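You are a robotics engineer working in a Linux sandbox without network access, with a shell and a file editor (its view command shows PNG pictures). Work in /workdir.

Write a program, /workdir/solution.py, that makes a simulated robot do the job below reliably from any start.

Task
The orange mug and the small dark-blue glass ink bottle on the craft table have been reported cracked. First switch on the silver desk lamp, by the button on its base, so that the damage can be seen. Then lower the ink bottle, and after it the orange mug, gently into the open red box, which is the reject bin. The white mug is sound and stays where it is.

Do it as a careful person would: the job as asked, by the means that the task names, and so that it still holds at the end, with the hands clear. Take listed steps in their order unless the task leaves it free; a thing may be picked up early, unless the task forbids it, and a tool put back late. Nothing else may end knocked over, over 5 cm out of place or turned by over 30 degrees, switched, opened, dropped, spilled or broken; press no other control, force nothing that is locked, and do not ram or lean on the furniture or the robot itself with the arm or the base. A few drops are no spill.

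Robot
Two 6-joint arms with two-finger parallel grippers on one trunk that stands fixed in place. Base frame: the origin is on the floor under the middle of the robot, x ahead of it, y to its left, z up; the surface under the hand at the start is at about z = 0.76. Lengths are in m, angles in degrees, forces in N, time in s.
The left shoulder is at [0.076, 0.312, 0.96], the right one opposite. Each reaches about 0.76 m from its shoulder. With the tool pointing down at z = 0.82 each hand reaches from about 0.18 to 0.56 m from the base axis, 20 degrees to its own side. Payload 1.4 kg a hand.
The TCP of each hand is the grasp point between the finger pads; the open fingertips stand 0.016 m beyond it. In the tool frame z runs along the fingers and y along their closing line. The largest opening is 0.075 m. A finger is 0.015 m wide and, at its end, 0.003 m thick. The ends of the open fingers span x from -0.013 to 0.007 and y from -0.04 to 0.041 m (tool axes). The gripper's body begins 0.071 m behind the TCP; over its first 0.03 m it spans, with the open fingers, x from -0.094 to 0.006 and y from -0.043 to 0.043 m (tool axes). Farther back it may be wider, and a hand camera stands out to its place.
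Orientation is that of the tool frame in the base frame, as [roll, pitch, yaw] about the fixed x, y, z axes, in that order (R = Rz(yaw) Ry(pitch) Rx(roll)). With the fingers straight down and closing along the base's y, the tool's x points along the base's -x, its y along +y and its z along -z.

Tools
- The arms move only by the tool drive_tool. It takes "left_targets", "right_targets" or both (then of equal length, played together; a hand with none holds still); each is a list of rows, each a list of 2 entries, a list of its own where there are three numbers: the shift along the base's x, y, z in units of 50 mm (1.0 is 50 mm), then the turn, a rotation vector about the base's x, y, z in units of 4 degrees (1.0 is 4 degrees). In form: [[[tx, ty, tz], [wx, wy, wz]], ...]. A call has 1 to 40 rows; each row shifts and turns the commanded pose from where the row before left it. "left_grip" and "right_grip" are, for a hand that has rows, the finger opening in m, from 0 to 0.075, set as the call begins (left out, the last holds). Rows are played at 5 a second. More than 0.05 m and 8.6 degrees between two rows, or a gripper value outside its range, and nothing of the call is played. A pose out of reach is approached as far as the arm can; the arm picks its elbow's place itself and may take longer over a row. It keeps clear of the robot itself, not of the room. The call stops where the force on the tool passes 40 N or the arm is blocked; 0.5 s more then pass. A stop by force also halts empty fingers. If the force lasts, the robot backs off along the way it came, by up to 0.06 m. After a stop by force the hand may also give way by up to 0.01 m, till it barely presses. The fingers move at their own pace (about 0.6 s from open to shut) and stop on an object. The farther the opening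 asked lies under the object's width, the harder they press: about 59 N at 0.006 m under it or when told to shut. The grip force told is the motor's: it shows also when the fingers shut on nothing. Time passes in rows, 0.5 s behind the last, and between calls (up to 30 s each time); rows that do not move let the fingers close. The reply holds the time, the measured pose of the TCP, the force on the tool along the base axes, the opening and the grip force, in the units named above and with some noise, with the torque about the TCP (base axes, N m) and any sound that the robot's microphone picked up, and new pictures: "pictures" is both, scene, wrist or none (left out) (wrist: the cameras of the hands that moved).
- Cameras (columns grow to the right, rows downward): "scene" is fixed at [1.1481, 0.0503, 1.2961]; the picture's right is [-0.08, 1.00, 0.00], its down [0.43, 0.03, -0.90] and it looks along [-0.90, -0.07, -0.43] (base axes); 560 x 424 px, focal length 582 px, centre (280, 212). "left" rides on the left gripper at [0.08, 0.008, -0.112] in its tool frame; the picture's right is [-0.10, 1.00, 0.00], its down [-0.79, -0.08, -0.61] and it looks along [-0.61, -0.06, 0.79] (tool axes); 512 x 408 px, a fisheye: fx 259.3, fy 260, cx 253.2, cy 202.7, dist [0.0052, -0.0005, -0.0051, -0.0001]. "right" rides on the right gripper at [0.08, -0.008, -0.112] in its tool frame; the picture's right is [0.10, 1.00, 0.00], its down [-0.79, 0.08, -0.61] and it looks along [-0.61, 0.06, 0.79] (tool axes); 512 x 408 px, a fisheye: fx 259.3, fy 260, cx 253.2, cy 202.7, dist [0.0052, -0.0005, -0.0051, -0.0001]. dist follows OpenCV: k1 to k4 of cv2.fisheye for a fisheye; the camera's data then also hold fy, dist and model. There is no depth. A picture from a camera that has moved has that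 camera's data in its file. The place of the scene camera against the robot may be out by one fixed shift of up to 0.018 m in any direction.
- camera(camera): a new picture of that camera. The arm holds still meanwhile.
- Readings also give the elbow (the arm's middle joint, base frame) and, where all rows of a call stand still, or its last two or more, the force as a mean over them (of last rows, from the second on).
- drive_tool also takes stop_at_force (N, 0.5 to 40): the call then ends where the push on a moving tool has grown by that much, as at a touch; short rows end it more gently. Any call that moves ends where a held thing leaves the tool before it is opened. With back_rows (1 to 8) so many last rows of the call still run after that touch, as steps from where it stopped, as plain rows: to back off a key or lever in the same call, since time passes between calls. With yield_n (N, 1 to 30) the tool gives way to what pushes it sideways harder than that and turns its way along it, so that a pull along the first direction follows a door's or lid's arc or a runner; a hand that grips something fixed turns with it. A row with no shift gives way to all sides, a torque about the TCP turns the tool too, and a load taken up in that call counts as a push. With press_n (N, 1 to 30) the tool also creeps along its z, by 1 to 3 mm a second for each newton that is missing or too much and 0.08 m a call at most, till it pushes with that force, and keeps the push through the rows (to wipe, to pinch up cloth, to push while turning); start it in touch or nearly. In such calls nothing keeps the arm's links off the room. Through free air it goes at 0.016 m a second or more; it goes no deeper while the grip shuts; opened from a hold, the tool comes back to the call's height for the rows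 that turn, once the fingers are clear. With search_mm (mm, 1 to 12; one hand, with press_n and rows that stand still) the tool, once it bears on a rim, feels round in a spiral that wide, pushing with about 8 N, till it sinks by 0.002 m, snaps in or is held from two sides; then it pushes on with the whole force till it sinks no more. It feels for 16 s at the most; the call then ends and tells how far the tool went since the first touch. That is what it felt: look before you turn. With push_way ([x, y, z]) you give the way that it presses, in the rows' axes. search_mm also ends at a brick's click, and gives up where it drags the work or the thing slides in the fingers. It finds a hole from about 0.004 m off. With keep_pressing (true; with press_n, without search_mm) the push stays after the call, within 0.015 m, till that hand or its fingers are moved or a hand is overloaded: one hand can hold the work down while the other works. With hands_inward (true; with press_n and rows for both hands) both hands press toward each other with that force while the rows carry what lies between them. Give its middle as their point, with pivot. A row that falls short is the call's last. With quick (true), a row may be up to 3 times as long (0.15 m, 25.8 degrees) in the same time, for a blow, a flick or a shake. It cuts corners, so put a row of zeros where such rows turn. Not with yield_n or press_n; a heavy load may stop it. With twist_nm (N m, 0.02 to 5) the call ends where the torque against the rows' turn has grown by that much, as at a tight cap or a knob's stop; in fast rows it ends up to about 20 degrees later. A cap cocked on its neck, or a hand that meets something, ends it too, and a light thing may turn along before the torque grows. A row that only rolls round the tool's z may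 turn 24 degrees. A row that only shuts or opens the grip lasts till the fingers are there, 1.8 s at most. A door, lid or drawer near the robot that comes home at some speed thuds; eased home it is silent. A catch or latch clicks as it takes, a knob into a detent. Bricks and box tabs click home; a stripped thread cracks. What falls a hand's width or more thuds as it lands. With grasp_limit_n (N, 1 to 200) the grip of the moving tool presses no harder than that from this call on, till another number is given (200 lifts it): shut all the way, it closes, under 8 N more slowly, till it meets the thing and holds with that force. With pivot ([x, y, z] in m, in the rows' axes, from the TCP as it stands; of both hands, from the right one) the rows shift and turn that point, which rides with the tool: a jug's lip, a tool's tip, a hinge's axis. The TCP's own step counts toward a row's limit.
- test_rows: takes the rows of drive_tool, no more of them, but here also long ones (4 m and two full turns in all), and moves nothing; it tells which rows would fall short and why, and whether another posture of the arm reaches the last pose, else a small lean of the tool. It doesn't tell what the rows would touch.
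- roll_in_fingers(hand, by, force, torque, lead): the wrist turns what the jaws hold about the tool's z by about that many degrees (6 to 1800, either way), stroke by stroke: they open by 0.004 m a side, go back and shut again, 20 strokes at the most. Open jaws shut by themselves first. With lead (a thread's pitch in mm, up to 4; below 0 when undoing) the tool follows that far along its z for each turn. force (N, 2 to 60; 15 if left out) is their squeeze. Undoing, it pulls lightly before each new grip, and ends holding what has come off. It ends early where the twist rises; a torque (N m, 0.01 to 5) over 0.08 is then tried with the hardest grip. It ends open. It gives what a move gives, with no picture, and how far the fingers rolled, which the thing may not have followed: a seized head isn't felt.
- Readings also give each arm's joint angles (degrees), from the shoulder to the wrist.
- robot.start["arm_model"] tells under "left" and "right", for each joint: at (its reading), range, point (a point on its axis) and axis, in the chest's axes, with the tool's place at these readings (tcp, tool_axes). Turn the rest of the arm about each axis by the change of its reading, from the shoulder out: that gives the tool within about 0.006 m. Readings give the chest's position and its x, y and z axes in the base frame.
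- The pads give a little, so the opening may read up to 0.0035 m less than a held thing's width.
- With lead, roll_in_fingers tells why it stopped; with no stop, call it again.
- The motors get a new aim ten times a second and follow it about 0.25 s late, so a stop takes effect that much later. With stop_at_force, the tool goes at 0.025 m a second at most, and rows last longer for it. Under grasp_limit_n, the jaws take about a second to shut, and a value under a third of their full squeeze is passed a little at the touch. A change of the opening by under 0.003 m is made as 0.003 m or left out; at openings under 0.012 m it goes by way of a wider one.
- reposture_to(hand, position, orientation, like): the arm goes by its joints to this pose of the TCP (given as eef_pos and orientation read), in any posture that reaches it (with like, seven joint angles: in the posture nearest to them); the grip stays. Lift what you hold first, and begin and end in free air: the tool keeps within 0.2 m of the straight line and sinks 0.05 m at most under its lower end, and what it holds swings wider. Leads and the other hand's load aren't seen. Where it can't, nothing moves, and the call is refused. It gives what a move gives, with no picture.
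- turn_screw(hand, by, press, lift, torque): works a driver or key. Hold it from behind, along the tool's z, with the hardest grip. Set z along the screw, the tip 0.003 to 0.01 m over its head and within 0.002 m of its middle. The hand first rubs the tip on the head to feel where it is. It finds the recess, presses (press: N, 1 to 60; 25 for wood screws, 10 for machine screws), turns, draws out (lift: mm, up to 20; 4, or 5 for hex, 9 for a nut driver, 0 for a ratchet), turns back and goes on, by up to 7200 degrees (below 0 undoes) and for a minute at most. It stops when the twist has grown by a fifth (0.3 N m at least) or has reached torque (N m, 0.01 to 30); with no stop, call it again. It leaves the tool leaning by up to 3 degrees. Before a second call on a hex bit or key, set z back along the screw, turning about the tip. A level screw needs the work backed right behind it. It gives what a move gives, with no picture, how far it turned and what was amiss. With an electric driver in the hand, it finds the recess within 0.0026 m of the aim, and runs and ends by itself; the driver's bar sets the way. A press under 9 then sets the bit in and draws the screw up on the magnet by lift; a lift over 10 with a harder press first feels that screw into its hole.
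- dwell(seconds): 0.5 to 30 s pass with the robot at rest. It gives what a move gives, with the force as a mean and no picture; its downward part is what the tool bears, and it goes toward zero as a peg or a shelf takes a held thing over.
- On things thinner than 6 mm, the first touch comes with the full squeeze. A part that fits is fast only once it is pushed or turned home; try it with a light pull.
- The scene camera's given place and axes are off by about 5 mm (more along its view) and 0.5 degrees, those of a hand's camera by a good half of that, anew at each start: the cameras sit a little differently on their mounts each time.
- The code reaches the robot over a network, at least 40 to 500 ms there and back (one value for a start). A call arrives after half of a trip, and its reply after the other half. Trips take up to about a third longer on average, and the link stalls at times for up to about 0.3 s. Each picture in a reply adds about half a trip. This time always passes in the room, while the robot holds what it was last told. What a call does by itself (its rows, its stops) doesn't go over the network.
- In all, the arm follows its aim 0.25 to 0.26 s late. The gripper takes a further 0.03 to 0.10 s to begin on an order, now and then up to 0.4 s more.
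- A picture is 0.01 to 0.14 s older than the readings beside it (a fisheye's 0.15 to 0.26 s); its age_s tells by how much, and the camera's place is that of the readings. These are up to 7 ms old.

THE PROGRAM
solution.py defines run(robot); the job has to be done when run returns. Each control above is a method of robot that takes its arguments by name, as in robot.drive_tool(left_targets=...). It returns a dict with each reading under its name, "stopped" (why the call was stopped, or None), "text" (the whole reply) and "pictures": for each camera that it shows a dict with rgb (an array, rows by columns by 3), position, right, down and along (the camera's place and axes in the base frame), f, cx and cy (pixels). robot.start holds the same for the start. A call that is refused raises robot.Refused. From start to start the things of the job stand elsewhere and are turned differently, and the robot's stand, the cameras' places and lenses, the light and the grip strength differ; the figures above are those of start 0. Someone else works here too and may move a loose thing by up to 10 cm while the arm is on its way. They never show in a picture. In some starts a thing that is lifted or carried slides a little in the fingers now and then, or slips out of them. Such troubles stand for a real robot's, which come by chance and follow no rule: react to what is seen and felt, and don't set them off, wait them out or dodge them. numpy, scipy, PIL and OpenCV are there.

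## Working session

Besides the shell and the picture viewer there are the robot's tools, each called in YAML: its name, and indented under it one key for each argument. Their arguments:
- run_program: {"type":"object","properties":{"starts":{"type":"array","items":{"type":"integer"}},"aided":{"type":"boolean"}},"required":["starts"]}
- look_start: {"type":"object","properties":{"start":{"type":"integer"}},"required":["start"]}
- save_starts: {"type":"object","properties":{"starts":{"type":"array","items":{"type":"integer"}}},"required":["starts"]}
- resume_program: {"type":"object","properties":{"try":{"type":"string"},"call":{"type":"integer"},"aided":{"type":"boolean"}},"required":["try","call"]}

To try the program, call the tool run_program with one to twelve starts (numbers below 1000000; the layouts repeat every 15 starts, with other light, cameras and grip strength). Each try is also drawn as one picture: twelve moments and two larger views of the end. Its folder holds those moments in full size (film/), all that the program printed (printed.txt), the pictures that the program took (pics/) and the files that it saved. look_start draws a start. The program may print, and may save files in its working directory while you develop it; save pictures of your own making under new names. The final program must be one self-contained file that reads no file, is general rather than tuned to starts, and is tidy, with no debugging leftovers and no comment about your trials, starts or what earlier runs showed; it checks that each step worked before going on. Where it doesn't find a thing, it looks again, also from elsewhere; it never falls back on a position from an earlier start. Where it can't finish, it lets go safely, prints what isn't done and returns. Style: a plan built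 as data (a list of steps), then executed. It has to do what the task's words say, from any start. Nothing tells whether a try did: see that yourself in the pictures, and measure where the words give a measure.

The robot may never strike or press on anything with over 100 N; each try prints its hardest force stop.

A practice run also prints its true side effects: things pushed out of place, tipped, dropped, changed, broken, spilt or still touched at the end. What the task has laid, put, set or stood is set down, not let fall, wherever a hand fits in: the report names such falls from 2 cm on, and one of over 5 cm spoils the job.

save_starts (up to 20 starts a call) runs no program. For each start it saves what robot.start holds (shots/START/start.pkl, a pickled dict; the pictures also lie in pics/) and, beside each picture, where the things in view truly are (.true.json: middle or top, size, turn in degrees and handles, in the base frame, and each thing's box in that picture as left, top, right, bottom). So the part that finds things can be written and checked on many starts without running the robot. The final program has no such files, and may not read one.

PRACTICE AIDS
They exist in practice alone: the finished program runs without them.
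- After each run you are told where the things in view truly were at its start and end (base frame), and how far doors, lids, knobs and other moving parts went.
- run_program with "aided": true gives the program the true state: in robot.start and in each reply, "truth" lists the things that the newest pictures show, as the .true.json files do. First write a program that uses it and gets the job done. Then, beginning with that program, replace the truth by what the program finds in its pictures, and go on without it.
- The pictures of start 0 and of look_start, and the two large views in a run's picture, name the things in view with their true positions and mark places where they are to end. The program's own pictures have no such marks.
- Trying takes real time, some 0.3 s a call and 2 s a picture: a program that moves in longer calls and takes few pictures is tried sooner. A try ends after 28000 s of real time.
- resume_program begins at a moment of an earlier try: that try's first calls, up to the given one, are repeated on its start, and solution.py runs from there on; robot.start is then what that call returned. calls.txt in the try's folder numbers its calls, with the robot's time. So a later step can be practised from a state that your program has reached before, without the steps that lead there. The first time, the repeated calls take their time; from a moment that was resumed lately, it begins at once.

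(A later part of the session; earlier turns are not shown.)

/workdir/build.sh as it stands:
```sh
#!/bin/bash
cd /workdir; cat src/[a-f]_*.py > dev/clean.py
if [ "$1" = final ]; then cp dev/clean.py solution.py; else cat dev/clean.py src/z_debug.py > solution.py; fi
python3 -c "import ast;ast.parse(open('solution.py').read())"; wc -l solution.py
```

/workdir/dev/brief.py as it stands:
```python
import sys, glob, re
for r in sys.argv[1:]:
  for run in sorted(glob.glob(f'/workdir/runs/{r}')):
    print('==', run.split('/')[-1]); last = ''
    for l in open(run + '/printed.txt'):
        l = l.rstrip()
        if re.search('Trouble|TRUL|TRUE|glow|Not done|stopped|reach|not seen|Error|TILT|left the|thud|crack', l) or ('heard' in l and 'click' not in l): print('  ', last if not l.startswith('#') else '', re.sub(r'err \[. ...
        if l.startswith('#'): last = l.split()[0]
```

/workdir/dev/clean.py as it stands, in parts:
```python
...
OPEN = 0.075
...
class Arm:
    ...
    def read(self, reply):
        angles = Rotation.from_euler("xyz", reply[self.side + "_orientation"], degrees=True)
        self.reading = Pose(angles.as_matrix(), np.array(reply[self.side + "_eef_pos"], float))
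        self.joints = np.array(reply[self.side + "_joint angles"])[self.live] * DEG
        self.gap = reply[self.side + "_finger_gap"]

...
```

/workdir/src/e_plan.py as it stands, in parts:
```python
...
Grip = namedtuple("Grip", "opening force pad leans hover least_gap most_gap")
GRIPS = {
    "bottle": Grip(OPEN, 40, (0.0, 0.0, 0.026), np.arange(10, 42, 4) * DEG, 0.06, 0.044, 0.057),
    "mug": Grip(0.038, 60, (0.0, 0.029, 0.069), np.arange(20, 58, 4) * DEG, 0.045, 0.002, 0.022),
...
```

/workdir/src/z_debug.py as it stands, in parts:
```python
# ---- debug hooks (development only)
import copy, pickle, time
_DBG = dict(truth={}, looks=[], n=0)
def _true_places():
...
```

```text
      TRUE before release box [ 438. -261.  760.] tilt 0.0 mug [ 466. -217.  764.] tilt 1.0 bottle [ 405. -264.  764.] tilt 0.0
#75 t=117.8 r grip<_g<set_down at [ 0.458 -0.251  0.839]  gap 0.0231 F [-3.2, -1.2, 0.1] q3 101 sag [-0.1  0.2 -0.3]  
      TRUE after box [ 438. -261.  760.] tilt 0.0 mug [ 465. -217.  764.] tilt 0.0 bottle [ 405. -264.  764.] tilt 0.0
#77 t=120.8 r move<rise<set_down at [ 0.458 -0.251  0.908] off [ 0.  -0.1 -1.8] gap 0.0231 F [0.5, -0.5, -2.8] q3 92 sag [-0.1  0.2 -0.3]  
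#78 t=123.0 r move<travel<inspect_box at [ 0.394 -0.267  0.979] off [ 1.7  1.9 -0.7] gap 0.075 F [1.2, 0.9, -1.7] q3 92 sag [-0.1  0.2 -0.2]  
#79   LOOK r err [-2.9 -2.4 -1.9] [-0. -2.  4.] bottle(4,-4,0) box(4,-4,0) mug(6,-3,-3) 0.2s
Done: lower the orange mug into the red box
#80 t=125.9 r move<travel<lookout at [ 0.231 -0.191  1.05 ] off [ 1.3 -1.2  0.2] gap 0.075 F [0.5, -1.1, -1.5] q3 102 sag [-0.2  0.3 -0.2]  
#81   LOOK r err [-2.2 -2.8 -1.8] [ 2. -1.  5.] bottle(5,-4,0) box(4,-4,0) mug(6,-2,-3) 0.2s
Done: take the right hand clear

start 12: the program ran to its end; ended at 131 s after 88 calls; force stops 0; side effects: none; picture: runs/012_start12/film.png
truly, at the start (base frame, m): desk lamp switch middle [0.453, 0.227, 0.782], slid to -0.0 (shut 0.0, open 0.002); blue ink bottle middle [0.42, 0.06, 0.794], turned -90.0 degrees; open gift box middle [0.439, -0.145, 0.8], turned 55.0 degrees; gift mug middle [0.525, 0.028, 0.805], turned -5.0 degrees; lid middle [0.42, 0.06, 0.823], turned -90.0 degrees; desk lamp middle [0.5, 0.299, 0.988], turned -180.0 degrees; transfer mug middle [0.499, -0.34, 0.805], turned 0.0 degrees
truly, at the end (base frame, m): desk lamp switch middle [0.453, 0.227, 0.782], slid to -0.0 (shut 0.0, open 0.002); blue ink bottle middle [0.47, -0.128, 0.798], turned -60.0 degrees; open gift box middle [0.439, -0.145, 0.8], turned 55.0 degrees; gift mug middle [0.415, -0.165, 0.809], turned -54.0 degrees; desk lamp middle [0.5, 0.299, 0.988], turned -180.0 degrees; lid middle [0.47, -0.128, 0.827], turned -60.0 degrees; transfer mug middle [0.499, -0.34, 0.805], turned 0.0 degrees
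truly, parts that move: desk lamp switch slides from 0 (shut) to 2 (open) mm: -0 at the start, -0 to 1 on the way, -0 at the end
2. 5.] box(8,-1,0) HELD mug [ 1. -3.  7.] tilt 3/10.0 in tool [ 25. -35.  71.] 0.2s
      plan [ 0.409 -0.121  0.84 ] heading 5 lean 17 room 15 0.4s
#72 t=109.8 r move<settle<home_in at [ 0.409 -0.118  0.937] off [0.4 2.2 1.6] gap 0.0065 F [-0.6, 0.0, -1.3] q3 90 sag [-1.6  0.1 -1.2] foot 99.5 
#73   LOOK r err [ 1.4 -1.4  2.1] [5. 1. 5.] box(8,-0,1) HELD mug [ 3. -2.  7.] tilt 1/6.0 in tool [ 25. -35.  71.] 0.2s
      plan [ 0.409 -0.12   0.84 ] heading 6 lean 17 room 16 0.4s
#74 t=112.2 r move<descend<lower_into_box at [ 0.41  -0.12   0.912] off [0.3 0.1 1. ] gap 0.0065 F [1.3, 0.0, 0.1] q3 95 sag [-1.4 -0.1 -0.9] foot 74.6 
#75 t=114.0 r move<descend<lower_into_box at [ 0.408 -0.12   0.885] off [-1.1  0.4  1.1] gap 0.0065 F [-0.1, -0.1, -0.7] q3 99 sag [-1.3 -0.2 -0.8] foot 48.4 
#76 t=115.7 r move<descend<lower_into_box at [ 0.409 -0.119  0.858] off [0.6 1.1 0.3] gap 0.0065 F [-0.7, -0.8, -0.8] q3 102 sag [-1.1 -0.4 -0.5] foot 22.0 
#77   LOOK r err [ 1.3 -1.3  2.1] [5. 1. 4.] box(8,-0,1) 0.2s
#78 t=118.2 r move<set_down<lower_into_box at [ 0.411 -0.12   0.846] off [ 1.  -0.1  6.2] gap 0.0065 F [-1.0, -0.4, 1.8] q3 103 sag [-1.1 -0.5 -0.5] foot 9.6 
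#79 t=119.7 r push<set_down<lower_into_box at [ 0.41  -0.119  0.846]  gap 0.0065 F [-0.1, 0.3, 5.8] q3 103 sag [-0.3  0.6 -0.5] foot 9.2 
#80 t=121.1 r push<set_down<lower_into_box at [ 0.41  -0.119  0.847]  gap 0.0065 F [-0.1, 1.3, 0.6] q3 104 sag [-0.3  0.6 -0.5] foot 9.6 
      TRUE before release box [ 439. -145.  760.] tilt 0.0 mug [ 407. -150.  766.] tilt 5.0 bottle [ 470. -128.  764.] tilt 0.0
#82 t=123.1 r grip<_g<set_down at [ 0.41  -0.119  0.846]  gap 0.0224 F [0.5, -0.2, 0.8] q3 104 sag [-0.3  0.6 -0.5]  
      TRUE after box [ 439. -145.  760.] tilt 0.0 mug [ 404. -149.  764.] tilt 0.0 bottle [ 470. -128.  764.] tilt 0.0
#84 t=125.8 r move<rise<set_down at [ 0.41  -0.12   0.907] off [-0.2 -0.8 -2.5] gap 0.0224 F [0.6, 0.0, -2.1] q3 95 sag [-0.3  0.6 -0.5]  
#85 t=127.8 r move<travel<inspect_box at [ 0.398 -0.162  0.979] off [-2.4  1.8 -1.2] gap 0.0746 F [-0.7, 1.0, -2.3] q3 84 sag [-0.3  0.5 -0.4]  
#86   LOOK r err [ 1.6 -1.6  2.1] [4. 2. 5.] box(7,-0,1) mug(11,-1,-2) TRULYMOVED mug [-2.  1.] -2deg 0.2s
Done: lower the orange mug into the red box
#87 t=130.6 r move<travel<lookout at [ 0.229 -0.192  1.048] off [-0.9 -1.6 -1.8] gap 0.0746 F [2.4, -0.4, 2.3] q3 102 sag [-0.2  0.4 -0.3]  
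#88   LOOK r err [ 1.7 -1.6  2. ] [-0.  0.  5.] box(7,-1,1) mug(11,-1,-2) 0.1s
Done: take the right hand clear

start 13: the program ran to its end; ended at 128 s after 82 calls; force stops 0; side effects: none; picture: runs/012_start13/film.png
truly, at the start (base frame, m): desk lamp switch middle [0.403, 0.177, 0.782], slid to -0.0 (shut 0.0, open 0.002); blue ink bottle middle [0.37, 0.01, 0.794], turned -90.0 degrees; open gift box middle [0.411, -0.164, 0.8], turned -109.0 degrees; gift mug middle [0.484, 0.004, 0.805], turned 8.0 degrees; lid middle [0.37, 0.01, 0.823], turned -90.0 degrees; desk lamp middle [0.45, 0.249, 0.988], turned 180.0 degrees; transfer mug middle [0.449, -0.39, 0.805], turned 0.0 degrees; marker pen middle [0.59, -0.09, 0.769], turned -82.0 degrees; glue stick middle [0.61, 0.03, 0.808], turned -90.0 degrees; roll of washi tape middle [0.6, -0.23, 0.767], turned -90.0 degrees
truly, at the end (base frame, m): desk lamp switch middle [0.403, 0.177, 0.782], slid to -0.0 (shut 0.0, open 0.002); blue ink bottle middle [0.377, -0.164, 0.798], turned -104.0 degrees; open gift box middle [0.411, -0.164, 0.8], turned -109.0 degrees; gift mug middle [0.45, -0.156, 0.809], turned -66.0 degrees; lid middle [0.377, -0.164, 0.827], turned -104.0 degrees; desk lamp middle [0.45, 0.249, 0.988], turned 180.0 degrees; transfer mug middle [0.449, -0.39, 0.805], turned 0.0 degrees; invitation box middle [0.65, 0.37, 0.766], turned -91.0 degrees; pulp coaster middle [0.62, 0.55, 0.761], turned -90.0 degrees
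truly, parts that move: desk lamp switch slides from 0 (shut) to 2 (open) mm: -0 at the start, -0 to 1.2 on the way, -0 at the end
e(7,1,-0) box(7,2,2) HELD mug [4. 5. 4.] tilt 1/1.0 in tool [20. 35. 69.] 0.2s
      plan [ 0.425 -0.154  0.838] heading -47 lean 17 room 8 0.4s
#66 t=104.1 r move<settle<home_in at [ 0.426 -0.154  0.935] off [1.3 0.9 1.9] gap 0.007 F [-3.9, -2.2, -4.0] q3 83 sag [-0.7 -0.7 -0.3] foot 100.8 
#67   LOOK r err [-2.9  1.2  1.4] [ 6.  1. -0.] bottle(6,1,0) box(7,2,1) HELD mug [4. 5. 4.] tilt 1/2.0 in tool [20. 35. 70.] 0.2s
      plan [ 0.424 -0.154  0.838] heading -48 lean 18 room 7 0.4s
#68 t=106.7 r move<descend<lower_into_box at [ 0.425 -0.153  0.908] off [-0.2 -0.3  0. ] gap 0.007 F [0.7, -0.3, -0.4] q3 88 sag [-0.7 -0.6 -0.2] foot 73.8 
#69 t=108.5 r move<descend<lower_into_box at [ 0.424 -0.153  0.883] off [-0.5  0.   0.6] gap 0.007 F [0.1, 0.6, -1.2] q3 93 sag [-0.6 -0.6 -0.2] foot 48.5 
#70 t=110.2 r move<descend<lower_into_box at [ 0.423 -0.154  0.856] off [-0.9  0.7 -0.7] gap 0.007 F [-0.1, 0.1, -0.8] q3 97 sag [-0.6 -0.7 -0.2] foot 21.3 
#71   LOOK r err [-3.3  1.5  1.4] [ 7.  0. -2.] bottle(7,1,0) box(6,2,2) 0.3s
#72 t=112.6 r move<set_down<lower_into_box at [ 0.424 -0.154  0.84 ] off [0.  0.  1.7] gap 0.007 F [1.3, 2.0, 0.4] q3 99 sag [-0.5 -0.8 -0.2] foot 5.7 
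#73 t=114.4 r push<set_down<lower_into_box at [ 0.423 -0.154  0.84 ]  gap 0.007 F [0.9, 1.2, 4.4] q3 99 sag [ 0.2 -0.2  0.3] foot 4.7 
#74 t=116.0 r push<set_down<lower_into_box at [ 0.423 -0.153  0.84 ]  gap 0.007 F [-2.7, -0.7, -1.7] q3 99 sag [ 0.2 -0.2  0.3] foot 5.5 
      TRUE before release box [ 411. -164.  760.] tilt 0.0 mug [ 443. -139.  764.] tilt 2.0 bottle [ 377. -164.  764.] tilt 0.0
#76 t=118.0 r grip<_g<set_down at [ 0.422 -0.154  0.84 ]  gap 0.023 F [-2.8, -1.3, -1.1] q3 99 sag [ 0.2 -0.2  0.3]  
      TRUE after box [ 411. -164.  760.] tilt 0.0 mug [ 442. -138.  764.] tilt 0.0 bottle [ 377. -164.  764.] tilt 0.0
#78 t=120.9 r move<rise<set_down at [ 0.422 -0.154  0.91 ] off [-0.4 -0.4  0.1] gap 0.023 F [-0.2, -0.2, -2.2] q3 88 sag [ 0.2 -0.2  0.3]  
#79 t=125.1 r move<travel<inspect_box at [ 0.372 -0.18   0.983] off [1.4 0.1 2.9] gap 0.0749 F [2.3, 0.9, 0.3] q3 96 sag [ 0.2 -0.1  0.2]  
#80   LOOK r err [-2.7  1.3  1.3] [ 5. -0.  0.] bottle(6,2,-0) box(6,2,2) mug(7,3,-2) 0.2s
Done: lower the orange mug into the red box
#81 t=127.8 r move<travel<lookout at [ 0.231 -0.189  1.055] off [1.3 1.3 4.7] gap 0.0749 F [2.7, -0.8, 1.2] q3 102 sag [0.1 0.1 0. ]  
#82   LOOK r err [-2.9  1.1  0.6] [ 6. -3.  1.] bottle(6,2,0) box(5,1,1) mug(8,3,-2) 0.2s
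Done: take the right hand clear

start 14: the program ran to its end; ended at 144 s after 85 calls; force stops 0; side effects: none; picture: runs/012_start14/film.png
truly, at the start (base frame, m): desk lamp switch middle [0.403, 0.127, 0.782], slid to -0.0 (shut 0.0, open 0.002); blue ink bottle middle [0.37, -0.04, 0.794], turned -90.0 degrees; open gift box middle [0.368, -0.194, 0.8], turned 112.0 degrees; gift mug middle [0.509, -0.02, 0.805], turned 0.0 degrees; desk lamp middle [0.45, 0.199, 0.988], turned 180.0 degrees; lid middle [0.37, -0.04, 0.823], turned -90.0 degrees; invitation box middle [0.635, 0.15, 0.766], turned -93.0 degrees; invitation box middle [0.65, 0.32, 0.766], turned -91.0 degrees; transfer mug middle [0.449, -0.44, 0.805], turned 0.0 degrees; marker pen middle [0.59, -0.14, 0.769], turned -82.0 degrees; glue stick middle [0.61, -0.02, 0.808], turned -90.0 degrees; pulp coaster middle [0.62, 0.5, 0.761], turned -90.0 degrees; roll of washi tape middle [0.6, -0.28, 0.767], turned -90.0 degrees
truly, at the end (base frame, m): desk lamp switch middle [0.403, 0.127, 0.782], slid to -0.0 (shut 0.0, open 0.002); blue ink bottle middle [0.327, -0.198, 0.798], turned -148.0 degrees; open gift box middle [0.368, -0.194, 0.8], turned 112.0 degrees; gift mug middle [0.398, -0.164, 0.809], turned -37.0 degrees; lid middle [0.327, -0.198, 0.827], turned -148.0 degrees; desk lamp middle [0.45, 0.199, 0.988], turned 180.0 degrees; transfer mug middle [0.449, -0.44, 0.805], turned 0.0 degrees; pulp coaster middle [0.62, 0.5, 0.761], turned -90.0 degrees
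truly, parts that move: desk lamp switch slides from 0 (shut) to 2 (open) mm: -0 at the start, -0 to 1.2 on the way, -0 at the end
 -1.2] foot 100.9 
#68   LOOK r err [ 2.3 -2.6 -2. ] [ 1. -3.  5.] bottle(5,-10,-0) box(5,-9,0) HELD mug [  2. -10.   4.] tilt 1/1.0 in tool [23. 35. 70.] 0.2s
      plan [ 0.379 -0.191  0.839] heading -8 lean 21 room 11 0.4s
#69 t=118.2 r move<descend<lower_into_box at [ 0.378 -0.192  0.912] off [-2.1  0.2  2.3] gap 0.0069 F [0.2, 0.6, -0.6] q3 107 sag [-1.6  0.1 -1. ] foot 76.7 
#70 t=120.1 r move<descend<lower_into_box at [ 0.378 -0.192  0.884] off [-1.2 -0.   0.4] gap 0.0069 F [-0.1, 0.0, -1.7] q3 112 sag [-1.4 -0.  -1. ] foot 48.5 
#71 t=122.0 r move<descend<lower_into_box at [ 0.378 -0.192  0.858] off [-1.2 -0.8  1.5] gap 0.0068 F [0.3, -1.2, -0.6] q3 116 sag [-1.4 -0.1 -1. ] foot 23.5 
#72   LOOK r err [ 1.9 -2.6 -2. ] [ 2. -4.  5.] bottle(5,-10,-0) box(6,-9,0) 0.2s
#73 t=124.8 r move<set_down<lower_into_box at [ 0.378 -0.193  0.841] off [-1.  -0.6  2.1] gap 0.0068 F [-1.0, -0.9, 0.3] q3 118 sag [-1.3 -0.1 -1.1] foot 6.1 
#74 t=126.7 r push<set_down<lower_into_box at [ 0.378 -0.194  0.841]  gap 0.0068 F [0.8, 0.8, 5.7] q3 118 sag [-0.2  0.5 -0.4] foot 5.6 
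#75 t=128.3 r push<set_down<lower_into_box at [ 0.378 -0.195  0.841]  gap 0.0068 F [2.6, 1.2, 2.2] q3 118 sag [-0.2  0.5 -0.4] foot 5.8 
      TRUE before release box [ 368. -194.  760.] tilt 0.0 mug [ 383. -153.  764.] tilt 1.0 bottle [ 327. -198.  764.] tilt 0.0
#77 t=130.7 r grip<_g<set_down at [ 0.378 -0.195  0.841]  gap 0.0227 F [2.2, 1.5, 1.0] q3 118 sag [-0.2  0.5 -0.4]  
      TRUE after box [ 368. -194.  760.] tilt 0.0 mug [ 382. -152.  764.] tilt 0.0 bottle [ 327. -198.  764.] tilt 0.0
#79 t=133.6 r move<rise<set_down at [ 0.377 -0.196  0.908] off [-0.7 -1.2 -2.2] gap 0.0227 F [0.1, 0.4, -1.2] q3 110 sag [-0.2  0.5 -0.4]  
#80 t=136.1 r move<travel<inspect_box at [ 0.326 -0.22   0.981] off [-0.  -2.2  1.4] gap 0.075 F [-1.0, 1.2, -2.1] q3 104 sag [-0.2  0.4 -0.4]  
#81   LOOK r err [ 2.1 -2.6 -1.9] [-1. -5.  6.] bottle(5,-9,0) box(5,-9,0) 0.2s
#82 t=139.7 r move<travel<inspect_box at [ 0.345 -0.212  0.978] off [ 0.5 -0.4 -2.2] gap 0.075 F [-4.0, -0.8, -2.2] q3 98 sag [-0.1  0.4 -0.4]  
#83   LOOK r err [ 2.2 -2.6 -1.8] [-1. -8.  6.] bottle(4,-10,-0) box(5,-10,1) mug(6,-7,-3) 0.2s
Done: lower the orange mug into the red box
#84 t=143.6 r move<travel<lookout at [ 0.232 -0.192  1.05 ] off [ 1.8 -1.6 -0.1] gap 0.075 F [0.2, -1.0, -1.9] q3 100 sag [-0.2  0.4 -0.3]  
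#85   LOOK r err [ 2.8 -2.3 -1.4] [-6. -5.  5.] bottle(5,-11,-0) box(5,-10,1) mug(6,-7,-3) 0.2s
Done: take the right hand clear

start 23: the program ran to its end; ended at 163 s after 82 calls; force stops 0; side effects: none; picture: runs/012_start23/film.png
truly, at the start (base frame, m): desk lamp switch middle [0.402, 0.228, 0.782], slid to -0.0 (shut 0.0, open 0.002); blue ink bottle middle [0.37, 0.06, 0.794], turned -90.0 degrees; open gift box middle [0.382, -0.113, 0.8], turned -153.0 degrees; gift mug middle [0.509, 0.08, 0.805], turned 0.0 degrees; transfer mug middle [0.449, -0.34, 0.805], turned 0.0 degrees; roll of washi tape middle [0.6, -0.28, 0.767], turned -90.0 degrees; roll of washi tape middle [0.6, -0.18, 0.767], turned -90.0 degrees; roll of washi tape middle [0.63, -0.23, 0.767], turned -90.0 degrees; memo pad middle [0.64, -0.4, 0.764], turned -91.0 degrees; desk lamp middle [0.45, 0.3, 0.988], turned 179.0 degrees; marker pen middle [0.59, -0.04, 0.769], turned -82.0 degrees; memo pad middle [0.65, -0.51, 0.764], turned -94.0 degrees; lid middle [0.37, 0.06, 0.823], turned -90.0 degrees; pencil middle [0.635, -0.04, 0.764], turned -95.0 degrees; wooden gift tag middle [0.78, -0.3, 0.762], turned -94.0 degrees; wooden gift tag middle [0.78, -0.37, 0.762], turned -90.0 degrees
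truly, at the end (base frame, m): desk lamp switch middle [0.402, 0.228, 0.782], slid to -0.0 (shut 0.0, open 0.002); blue ink bottle middle [0.339, -0.122, 0.798], turned -140.0 degrees; open gift box middle [0.382, -0.113, 0.8], turned -153.0 degrees; gift mug middle [0.417, -0.083, 0.809], turned -31.0 degrees; lid middle [0.339, -0.122, 0.827], turned -140.0 degrees; desk lamp middle [0.45, 0.3, 0.988], turned 179.0 degrees; transfer mug middle [0.449, -0.34, 0.805], turned 0.0 degrees; invitation box middle [0.65, 0.42, 0.766], turned -91.0 degrees
truly, parts that move: desk lamp switch slides from 0 (shut) to 2 (open) mm: -0 at the start, -0 to 1.2 on the way, -0 at the end
in tool [35. 33. 66.] 0.2s
      plan [ 0.403 -0.109  0.84 ] heading 8 lean 29 room 11 0.4s
#66 t=133.3 r move<settle<home_in at [ 0.402 -0.109  0.937] off [-0.8  0.1  2.4] gap 0.007 F [-2.0, -0.6, -2.4] q3 104 sag [-1.1 -1.1 -1. ] foot 101.4 
#67   LOOK r err [-0.4  0.8 -0.8] [ 2. -4. -0.] bottle(6,-2,-0) box(5,-2,1) HELD mug [ 3. -1.  3.] tilt 1/1.0 in tool [35. 34. 67.] 0.2s
      plan [ 0.403 -0.109  0.84 ] heading 8 lean 28 room 9 0.4s
#68 t=136.8 r move<descend<lower_into_box at [ 0.404 -0.11   0.914] off [ 1.9 -1.   2.8] gap 0.007 F [-0.3, 0.8, -0.3] q3 107 sag [-1.  -1.  -1.1] foot 77.8 
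#69 t=138.9 r move<descend<lower_into_box at [ 0.402 -0.108  0.887] off [-0.5  0.9  2.3] gap 0.007 F [0.2, -0.4, -0.7] q3 111 sag [-1.  -0.9 -1.2] foot 50.8 
#70 t=141.1 r move<descend<lower_into_box at [ 0.403 -0.109  0.859] off [ 0.7 -0.6  1.4] gap 0.007 F [0.0, 1.1, -1.8] q3 115 sag [-0.9 -0.8 -1.3] foot 23.3 
#71   LOOK r err [-0.6  0.8 -0.8] [ 3. -4. -1.] bottle(6,-2,0) box(6,-2,1) 0.2s
#72 t=144.5 r move<set_down<lower_into_box at [ 0.405 -0.108  0.843] off [1.  1.1 2.5] gap 0.007 F [0.2, 0.1, 0.1] q3 116 sag [-0.8 -1.  -1.2] foot 6.5 
#73 t=146.8 r push<set_down<lower_into_box at [ 0.404 -0.108  0.842]  gap 0.007 F [-2.0, -0.8, 3.6] q3 116 sag [ 0.2 -0.1  0. ] foot 5.6 
#74 t=148.8 r push<set_down<lower_into_box at [ 0.404 -0.107  0.842]  gap 0.007 F [-1.8, -1.1, 0.0] q3 116 sag [ 0.2 -0.1  0. ] foot 6.2 
      TRUE before release box [ 382. -113.  760.] tilt 0.0 mug [399. -74. 765.] tilt 1.0 bottle [ 339. -122.  764.] tilt 0.0
#76 t=152.2 r grip<_g<set_down at [ 0.405 -0.107  0.842]  gap 0.023 F [-0.1, -0.3, 0.4] q3 116 sag [ 0.2 -0.1  0. ]  
      TRUE after box [ 382. -113.  760.] tilt 0.0 mug [400. -73. 764.] tilt 0.0 bottle [ 339. -122.  764.] tilt 0.0
#78 t=156.0 r move<rise<set_down at [ 0.405 -0.108  0.908] off [ 0.8 -0.7 -2.1] gap 0.023 F [0.0, -0.2, -2.7] q3 107 sag [ 0.2 -0.1  0. ]  
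#79 t=158.8 r move<travel<inspect_box at [ 0.345 -0.139  0.98 ] off [ 0.6 -0.1 -0.2] gap 0.0751 F [-0.2, -0.1, -1.8] q3 95 sag [ 0.  -0.  -0.1]  
#80   LOOK r err [-0.3  0.9 -1.1] [ 2. -7.  1.] bottle(5,-2,0) box(5,-2,1) mug(4,-1,-1) TRULYMOVED mug [2. 2.] 0deg 0.2s
Done: lower the orange mug into the red box
#81 t=162.5 r move<travel<lookout at [ 0.233 -0.189  1.054] off [2.8 0.8 3.9] gap 0.0751 F [2.1, 0.2, 1.6] q3 101 sag [-0.   0.  -0.1]  
#82   LOOK r err [-0.3  0.8 -1.3] [ 3. -8.  2.] bottle(5,-2,-0) box(5,-2,0) mug(4,-1,-1) 0.1s
Done: take the right hand clear

start 18: the program ran to its end; ended at 120 s after 82 calls; force stops 0; side effects: none; picture: runs/012_start18/film.png
truly, at the start (base frame, m): desk lamp switch middle [0.403, 0.227, 0.782], slid to -0.0 (shut 0.0, open 0.002); blue ink bottle middle [0.37, 0.06, 0.794], turned -90.0 degrees; open gift box middle [0.354, -0.178, 0.8], turned -7.0 degrees; gift mug middle [0.488, 0.023, 0.805], turned 89.0 degrees; desk lamp middle [0.45, 0.299, 0.988], turned 180.0 degrees; lid middle [0.37, 0.06, 0.823], turned -90.0 degrees; transfer mug middle [0.449, -0.34, 0.805], turned 0.0 degrees; marker pen middle [0.59, -0.04, 0.769], turned -82.0 degrees; invitation box middle [0.635, 0.25, 0.766], turned -93.0 degrees; roll of washi tape middle [0.6, -0.18, 0.767], turned -90.0 degrees; glue stick middle [0.61, 0.08, 0.808], turned -90.0 degrees
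truly, at the end (base frame, m): desk lamp switch middle [0.403, 0.227, 0.782], slid to -0.0 (shut 0.0, open 0.002); blue ink bottle middle [0.315, -0.188, 0.798], turned -143.0 degrees; open gift box middle [0.354, -0.178, 0.8], turned -7.0 degrees; gift mug middle [0.398, -0.164, 0.809], turned 68.0 degrees; lid middle [0.315, -0.188, 0.827], turned -143.0 degrees; desk lamp middle [0.45, 0.299, 0.988], turned 180.0 degrees; transfer mug middle [0.449, -0.34, 0.805], turned 0.0 degrees; invitation box middle [0.65, 0.42, 0.766], turned -91.0 degrees
truly, parts that move: desk lamp switch slides from 0 (shut) to 2 (open) mm: -0 at the start, -0 to 2 on the way, -0 at the end
LD mug [1. 2. 5.] tilt 0/5.0 in tool [21. 36. 68.] 0.2s
      plan [ 0.397 -0.212  0.837] heading 3 lean 16 room 10 0.4s
#66 t=99.3 r move<settle<home_in at [ 0.396 -0.212  0.932] off [-1.3  0.  -0.5] gap 0.007 F [-3.4, -0.1, -4.7] q3 104 sag [-0.7 -0.7 -0.5] foot 98.3 
#67   LOOK r err [-4.7  0.3  2.7] [ 5. -2.  1.] bottle(6,2,-0) box(5,1,0) HELD mug [1. 1. 5.] tilt 1/5.0 in tool [21. 36. 68.] 0.2s
      plan [ 0.396 -0.212  0.837] heading 3 lean 17 room 11 0.4s
#68 t=101.7 r move<descend<lower_into_box at [ 0.397 -0.211  0.906] off [ 1.   0.2 -0.3] gap 0.0067 F [0.3, 1.4, -2.2] q3 108 sag [-0.7 -0.8 -0.5] foot 72.7 
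#69 t=103.5 r move<descend<lower_into_box at [ 0.397 -0.213  0.881] off [ 1.1 -0.9  0.2] gap 0.0067 F [0.0, 1.4, -1.6] q3 112 sag [-0.7 -0.7 -0.4] foot 47.5 
#70 t=105.2 r move<descend<lower_into_box at [ 0.396 -0.212  0.855] off [-0.1  0.5 -0.3] gap 0.0067 F [0.6, 0.1, -1.3] q3 116 sag [-0.8 -0.6 -0.5] foot 21.6 
#71   LOOK r err [-4.3  0.4  2.7] [ 6. -2.  1.] bottle(6,2,0) box(5,2,-0) 0.2s
#72 t=107.7 r move<set_down<lower_into_box at [ 0.399 -0.212  0.846] off [0.9 0.6 8.9] gap 0.0067 F [2.0, 0.8, 5.7] q3 117 sag [-0.8 -0.7 -0.4] foot 12.9 
#73 t=109.5 r push<set_down<lower_into_box at [ 0.398 -0.212  0.846]  gap 0.0067 F [-0.9, -0.4, 5.1] q3 117 sag [ 0.1  0.2 -0.1] foot 12.3 
#74 t=111.0 r push<set_down<lower_into_box at [ 0.398 -0.211  0.846]  gap 0.0067 F [4.5, 1.4, 1.5] q3 117 sag [ 0.1  0.2 -0.1] foot 13.0 
      TRUE before release box [ 354. -178.  760.] tilt 0.0 mug [ 393. -182.  765.] tilt 4.0 bottle [ 315. -188.  764.] tilt 0.0
#76 t=113.1 r grip<_g<set_down at [ 0.398 -0.212  0.846]  gap 0.0226 F [-1.4, -1.1, 0.4] q3 117 sag [ 0.1  0.2 -0.1]  
      TRUE after box [ 354. -178.  760.] tilt 0.0 mug [ 391. -182.  764.] tilt 0.0 bottle [ 315. -188.  764.] tilt 0.0
#78 t=115.8 r move<rise<set_down at [ 0.397 -0.212  0.908] off [-1.4 -0.7 -2.1] gap 0.0226 F [-0.2, 0.4, -3.0] q3 109 sag [ 0.1  0.2 -0.1]  
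#79 t=117.9 r move<travel<inspect_box at [ 0.313 -0.194  0.981] off [0.8 1.3 0.5] gap 0.0751 F [1.6, 0.4, -1.3] q3 110 sag [ 0.1  0.  -0.1]  
#80   LOOK r err [-4.6 -0.   2.4] [ 8. -6.  1.] bottle(5,1,0) box(5,2,0) mug(5,3,0) 0.2s
Done: lower the orange mug into the red box
#81 t=120.2 r move<travel<lookout at [ 0.23  -0.189  1.05 ] off [-0.2  0.7  0.1] gap 0.0751 F [0.4, -1.7, -2.5] q3 104 sag [ 0.   0.1 -0.1]  
#82   LOOK r err [-4.7 -0.5  2.3] [ 9. -7.  3.] bottle(5,2,0) box(4,2,-0) mug(6,2,0) 0.2s
Done: take the right hand clear

start 20: the program ran to its end; ended at 165 s after 83 calls; force stops 0; side effects: none; picture: runs/012_start20/film.png
truly, at the start (base frame, m): desk lamp switch middle [0.353, 0.127, 0.782], slid to -0.0 (shut 0.0, open 0.002); blue ink bottle middle [0.32, -0.04, 0.794], turned -90.0 degrees; open gift box middle [0.304, -0.175, 0.8], turned 3.0 degrees; gift mug middle [0.459, -0.02, 0.805], turned 0.0 degrees; lid middle [0.32, -0.04, 0.823], turned -90.0 degrees; transfer mug middle [0.399, -0.44, 0.805], turned 0.0 degrees; roll of washi tape middle [0.55, -0.28, 0.767], turned -90.0 degrees; marker pen middle [0.54, -0.14, 0.769], turned -82.0 degrees; roll of washi tape middle [0.55, -0.38, 0.767], turned -90.0 degrees; roll of washi tape middle [0.58, -0.33, 0.767], turned -90.0 degrees; desk lamp middle [0.4, 0.199, 0.988], turned 180.0 degrees; pencil middle [0.585, -0.14, 0.764], turned -95.0 degrees; glue stick middle [0.56, -0.02, 0.808], turned -90.0 degrees; pulp coaster middle [0.57, 0.5, 0.761], turned -90.0 degrees
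truly, at the end (base frame, m): desk lamp switch middle [0.353, 0.127, 0.782], slid to -0.0 (shut 0.0, open 0.002); blue ink bottle middle [0.303, -0.212, 0.798], turned -82.0 degrees; open gift box middle [0.304, -0.175, 0.8], turned 3.0 degrees; gift mug middle [0.288, -0.141, 0.809], turned -4.0 degrees; lid middle [0.303, -0.212, 0.827], turned -82.0 degrees; desk lamp middle [0.4, 0.199, 0.988], turned 180.0 degrees; transfer mug middle [0.399, -0.44, 0.805], turned 0.0 degrees; pulp coaster middle [0.57, 0.5, 0.761], turned -90.0 degrees; invitation box middle [0.6, 0.32, 0.766], turned -91.0 degrees; marker pen middle [0.54, -0.14, 0.769], turned -82.0 degrees; roll of washi tape middle [0.55, -0.28, 0.767], turned -90.0 degrees; glue stick middle [0.56, -0.02, 0.808], turned -90.0 degrees
truly, parts that move: desk lamp switch slides from 0 (shut) to 2 (open) mm: -0 at the start, -0 to 1.1 on the way, -0 at the end
] q3 126 sag [-0.8 -0.5 -0.9] foot 98.3 
#66   LOOK r err [-2.1  2.1 -5.6] [ 9. -4. -3.] bottle(8,3,0) box(8,4,-0) HELD mug [6. 3. 4.] tilt 0/2.0 in tool [22. 35. 68.] 0.2s
      plan [ 0.286 -0.166  0.838] heading 23 lean 19 room 11 0.4s
#67 t=134.7 r move<descend<lower_into_box at [ 0.287 -0.164  0.906] off [-0.7  1.1 -0.8] gap 0.0068 F [0.6, 0.0, -1.5] q3 131 sag [-0.8 -0.5 -0.8] foot 72.4 
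#68 t=137.0 r move<descend<lower_into_box at [ 0.286 -0.167  0.88 ] off [-0.9 -0.8 -1.4] gap 0.0068 F [2.9, 1.8, -1.4] q3 135 sag [-0.8 -0.6 -0.7] foot 46.0 
#69 t=139.3 r move<descend<lower_into_box at [ 0.286 -0.165  0.856] off [-0.4  0.8  0.4] gap 0.0068 F [-1.3, 1.6, -0.9] q3 139 sag [-0.9 -0.6 -0.7] foot 22.4 
#70   LOOK r err [-1.9  2.  -5.6] [ 8. -4. -2.] bottle(8,3,0) box(7,4,-1) 0.2s
#71 t=142.7 r move<set_down<lower_into_box at [ 0.286 -0.165  0.842] off [0.9 0.7 4. ] gap 0.0068 F [0.6, 1.2, 3.7] q3 141 sag [-0.8 -0.6 -0.7] foot 8.0 
#72 t=144.8 r push<set_down<lower_into_box at [ 0.286 -0.164  0.841]  gap 0.0068 F [-2.2, -1.7, 5.2] q3 141 sag [-0.2  0.1 -0.1] foot 7.2 
#73 t=146.7 r push<set_down<lower_into_box at [ 0.286 -0.164  0.842]  gap 0.0068 F [-0.2, -0.3, 0.8] q3 141 sag [-0.2  0.1 -0.1] foot 7.9 
      TRUE before release box [ 304. -175.  760.] tilt 0.0 mug [ 270. -140.  764.] tilt 2.0 bottle [ 303. -212.  764.] tilt 0.0
#75 t=149.8 r grip<_g<set_down at [ 0.287 -0.164  0.842]  gap 0.0229 F [-0.4, -0.1, 0.5] q3 141 sag [-0.2  0.1 -0.1]  
      TRUE after box [ 304. -175.  760.] tilt 0.0 mug [ 269. -140.  764.] tilt 0.0 bottle [ 303. -212.  764.] tilt 0.0
#77 t=153.3 r move<rise<set_down at [ 0.287 -0.164  0.911] off [0.5 0.2 1.3] gap 0.0229 F [0.8, -0.7, -2.5] q3 130 sag [-0.2  0.1 -0.1]  
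#78 t=155.5 r move<travel<inspect_box at [ 0.267 -0.194  0.979] off [-0.   0.1 -0.8] gap 0.0747 F [-1.2, 0.9, -2.1] q3 117 sag [-0.2  0.2 -0.2]  
#79   LOOK r err [-2.   2.2 -5.4] [ 6. -3. -2.] bottle(7,3,-0) box(8,4,-0) 0.3s
#80 t=159.7 r move<travel<inspect_box at [ 0.285 -0.185  0.979] off [ 0.2  0.2 -0.9] gap 0.0747 F [-2.6, -1.1, -1.2] q3 113 sag [-0.2  0.1 -0.1]  
#81   LOOK r err [-2.3  2.1 -5. ] [ 3. -6. -3.] bottle(8,4,-0) box(8,4,0) mug(9,5,0) 0.2s
Done: lower the orange mug into the red box
#82 t=164.6 r move<travel<lookout at [ 0.23  -0.191  1.051] off [-0.  -0.6  1.1] gap 0.0747 F [0.3, -2.1, -1.2] q3 102 sag [-0.2  0.1 -0. ]  
#83   LOOK r err [-2.2  1.6 -4.7] [ 8. -4. -0.] bottle(8,3,-0) box(7,4,0) mug(9,5,0) 0.2s
Done: take the right hand clear
```

```bash
cd /workdir && awk '/^#2[0-9] /,/^#42 /' runs/012_start9/printed.txt | sed -E 's/sag \[[^]]*\]//' | cut -c1-230 | head -40; python3 dev/brief.py '012_*' | grep -v "TRUE " | cut -c1-170; ls runs/012_start9/pics | grep png | tr '\n' ' '
```

```text
#21 t=24.6 l move<rise<park_left at [0.404 0.184 0.91 ] off [ 0.5  0.6 -0.2] gap 0.0 F [0.2, -0.1, -1.6] q3 128   
#22 t=27.6 l move<travel<park_left at [0.283 0.295 0.946] off [0.5 1.3 1.1] gap 0.0 F [2.7, -0.2, 1.1] q3 140   
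#23 t=31.2 l move<travel<park_left at [0.258 0.401 0.978] off [-1.5  1.2 -1.8] gap 0.0 F [-1.8, -2.1, -2.2] q3 122   
Done: take the left hand clear
      plan [0.369 0.006 0.793] heading 36 lean 14 room 20 0.0s
#24 t=33.6 r move<travel<home_in at [ 0.339 -0.018  0.897] off [-0.9  4.6 -0.7] gap 0.075 F [-2.0, -3.1, -0.5] q3 92   
#25   LOOK r err [-0.2  1.4 -3.1] [ 3. -8. -3.] bottle(4,-1,0) box(5,-2,1) mug(5,-0,0) 0.2s
      plan [0.369 0.006 0.793] heading 36 lean 14 room 20 0.0s
#26 t=36.3 r move<settle<home_in at [0.37  0.008 0.855] off [0.6 2.4 2.5] gap 0.075 F [-2.8, -3.9, -1.0] q3 84   
#27   LOOK r err [-0.3  1.6 -3. ] [ 4. -9. -3.] bottle(4,-1,-0) box(5,-1,1) mug(4,-0,0) 0.3s
      plan [0.369 0.006 0.793] heading 36 lean 14 room 20 0.0s
#28 t=38.7 r move<descend<take at [0.369 0.005 0.824] off [-0.7 -1.2  0.4] gap 0.075 F [0.1, -0.1, 1.6] q3 88   
#29 t=40.7 r move<descend<take at [0.368 0.005 0.792] off [-0.6 -0.6 -1.1] gap 0.075 F [0.3, 0.2, 1.8] q3 90   
#30   LOOK r err [-0.3  1.6 -2.9] [ 5. -9. -3.] bottle(4,-1,-0) box(5,-1,1) 0.2s
#31 t=43.9 r grip<_g<take at [0.368 0.003 0.789]  gap 0.051 F [-0.3, -1.1, 1.4] q3 91   
#32 t=46.4 r move<rise<take at [0.369 0.002 0.867] off [  0.6  -1.  -32.3] gap 0.0269 F [-0.4, -0.1, -2.2] q3 83   stopped in row 9 (right hand): the held thing left the tool; the commanded 
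Trouble (lower the ink bottle into the red box): the bottle slipped out of the fingers
#33 t=48.6 r move<rise<recover at [0.369 0.002 0.908] off [ 0.  -0.7 -2.1] gap 0.0 F [-0.5, -0.8, -1.8] q3 76   
#34 t=51.8 r move<travel<lookout at [ 0.23  -0.192  1.053] off [ 0.2 -2.2  2.6] gap 0.0 F [0.1, 0.4, -1.7] q3 100   
#35   LOOK r err [ 0.1  1.6 -2.6] [ 2. -0.  2.] box(6,-0,1) mug(4,1,0) TRULYMOVED bottle [-63. -23.] 23deg 0.2s
#36 t=54.5 r move<travel<lookout at [ 0.33  -0.076  1.029] off [ 0.1  3.9 -0.9] gap 0.0 F [-1.7, -2.3, -1.7] q3 90   
#37   LOOK r err [ 0.2  1.8 -2.4] [ 2. -3. -1.] bottle(-22,-20,0)TILT91.0 box(6,-0,1) mug(4,1,0) 0.2s
      plan [ 0.282 -0.037  0.793] heading 52 lean 10 room 33 0.0s
#38 t=57.7 r move<travel<home_in at [ 0.252 -0.07   0.895] off [-4.  -2.4 -3. ] gap 0.0746 F [0.3, -1.3, 1.4] q3 114   
#39   LOOK r err [-0.1  1.7 -3. ] [  3. -10.   1.] box(5,-1,1) 0.2s
Trouble (lower the ink bottle into the red box): the bottle is not where it was
#40 t=59.6 r move<rise<recover at [ 0.252 -0.076  0.91 ] off [ 0.3  0.7 -0. ] gap 0.0746 F [-0.1, 0.8, -3.1] q3 111   
#41 t=62.8 r move<travel<lookout at [ 0.228 -0.191  1.05 ] off [-2.3 -1.4 -0.2] gap 0.0746 F [0.1, 1.3, -2.0] q3 102   
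#42   LOOK r err [ 0.6  1.7 -2.5] [ 2. -3.  2.] box(5,-1,1) 0.2s
== 012_start10
   #20 glow 0.04966259 0.4375491 True
== 012_start11
   #21 glow 0.14666271 0.39424086 True
== 012_start12
   #19 glow 0.07738447 0.4803257 True
    #54   LOOK r  bottle(9,-0,-0) box(8,-1,1) TRULYMOVED bottle [2. 2.] 0deg 0.2s
    #86   LOOK r  box(7,-0,1) mug(11,-1,-2) TRULYMOVED mug [-2.  1.] -2deg 0.2s
== 012_start13
   #19 glow 0.1430893 0.3103199 True
== 012_start14
   #21 glow 0.12428045 0.39528942 True
== 012_start18
   #19 glow 0.09767866 0.4697814 True
== 012_start20
   #19 glow 0.12648058 0.5261297 True
== 012_start23
   #20 glow 0.15904379 0.24394512 True
    #80   LOOK r  bottle(5,-2,0) box(5,-2,1) mug(4,-1,-1) TRULYMOVED mug [2. 2.] 0deg 0.2s
== 012_start5
   #19 glow 0.15402699 0.33888674 True
== 012_start6
   #20 glow 0.10082483 0.45428562 True
    #80   LOOK r  bottle(7,-6,-0) box(7,-6,0) mug(7,-7,1) TRULYMOVED mug [3. 2.] 0deg 0.2s
== 012_start7
   #19 glow -0.006275654 0.55398655 True
== 012_start9
   #19 glow 0.10918522 0.4960165 True
    #32 t=46.4 r move<rise<take at [0.369 0.002 0.867] off [  0.6  -1.  -32.3] gap 0.0269  q3 83   stopped in row 9 (right hand): the held thing left the tool; the comman
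   #32 Trouble (lower the ink bottle into the red box): the bottle slipped out of the fingers
    #35   LOOK r  box(6,-0,1) mug(4,1,0) TRULYMOVED bottle [-63. -23.] 23deg 0.2s
    #37   LOOK r  bottle(-22,-20,0)TILT91.0 box(6,-0,1) mug(4,1,0) 0.2s
   #39 Trouble (lower the ink bottle into the red box): the bottle is not where it was
    #44   LOOK r  bottle(-22,-21,-0)TILT91.0 box(5,-0,1) mug(5,1,0) 0.2s
   #46 Trouble (lower the ink bottle into the red box): the bottle is not where it was
    #50   LOOK r  bottle(-22,-20,-0)TILT91.0 box(5,-1,1) mug(5,1,0) 0.2s
   #52 Trouble (lower the ink bottle into the red box): the bottle is not where it was
    #56   LOOK r  bottle(-22,-20,0)TILT91.0 box(5,-1,1) mug(5,1,0) 0.2s
   #58 Trouble (lower the ink bottle into the red box): the bottle is not where it was
   #58 Not done: lower the ink bottle into the red box; lower the orange mug into the red box; take the right hand clear
000_left.png 000_right.png 000_scene.png 001_left.png 002_right.png 004_right.png 006_right.png 009_left.png 011_left.png 013_left.png 016_left.png 017_left.png 023_left.png 030_right.png 032_right.png 036_right.png 043_right.png 045_right.png 048_right.png 052_right.png 054_right.png 057_right.png 059_right.png 062_right.png 064_right.png 067_right.png 069_right.png 072_right.png 
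```

View /workdir/runs/012_start9/film.png

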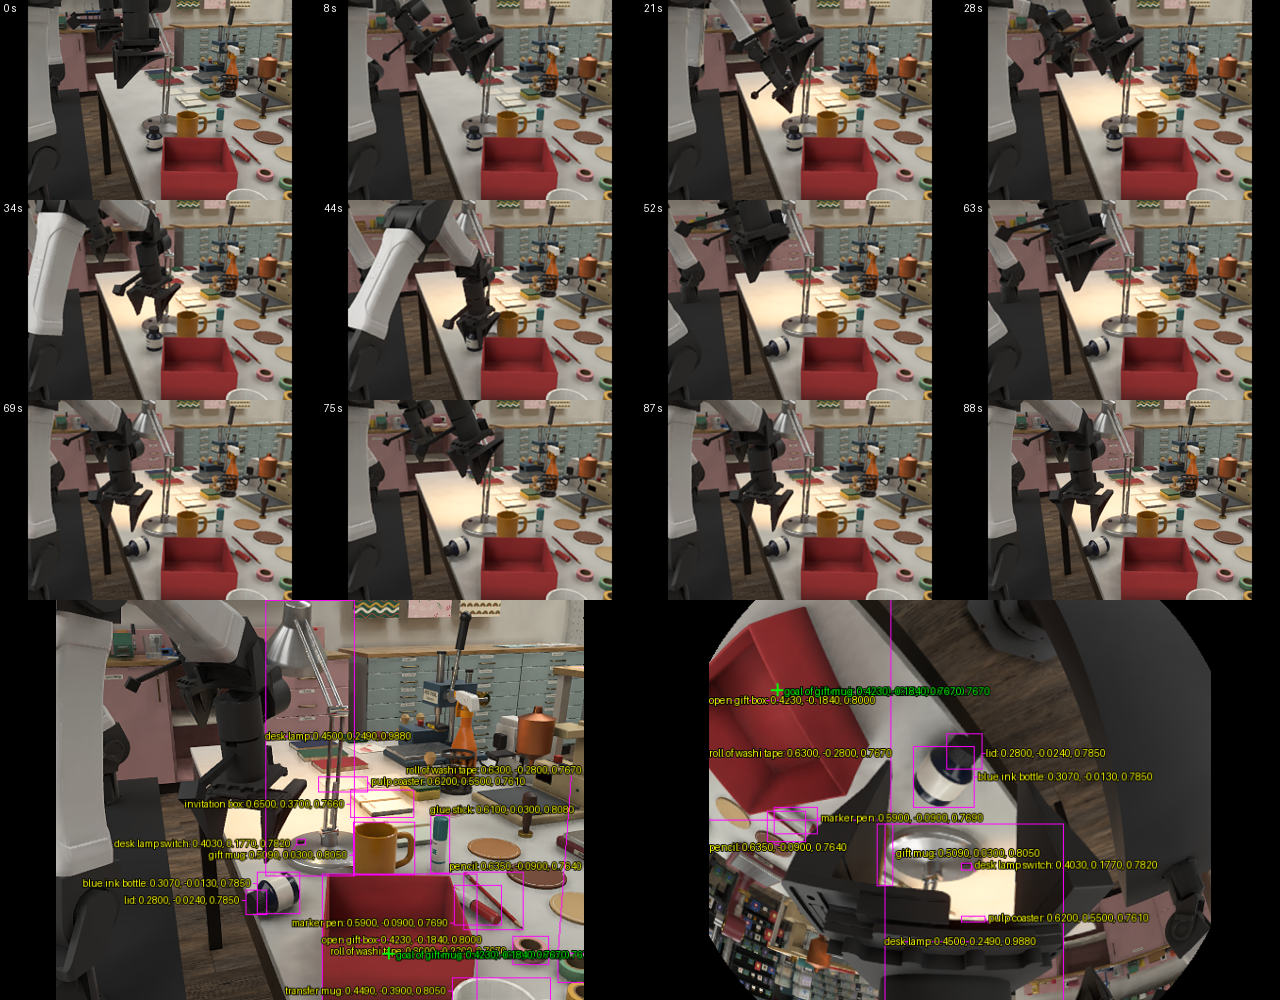

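```bash
cd /workdir && python3 - <<'E'
p='src/z_debug.py'; s=open(p).read()
s=s.replace("import copy, pickle, time\n","""import copy, pickle, time, builtins
def print(*a, **k):
    with open("log.txt", "a") as f: builtins.print(*a, **k, file=f)
    if str(a[0]).startswith(("Trouble", "Not done")): builtins.print(*a, **k)
""")
open(p,'w').write(s)
p='dev/brief.py'; s=open(p).read()
s=s.replace("open(run + '/printed.txt')","open(run + ('/log.txt' if glob.glob(run + '/log.txt') else '/printed.txt'))").replace("Trouble|TRUL|TRUE|glow|","Trouble|TRULYMOVED [a-z]+ .[^]]*[0-9][0-9]|")
open(p,'w').write(s)
p='src/e_plan.py'; s=open(p).read()
s=s.replace('Grip(OPEN, 40,','Grip(OPEN, 20,'); open(p,'w').write(s)
E
./build.sh
```

```text
1321 solution.py
```

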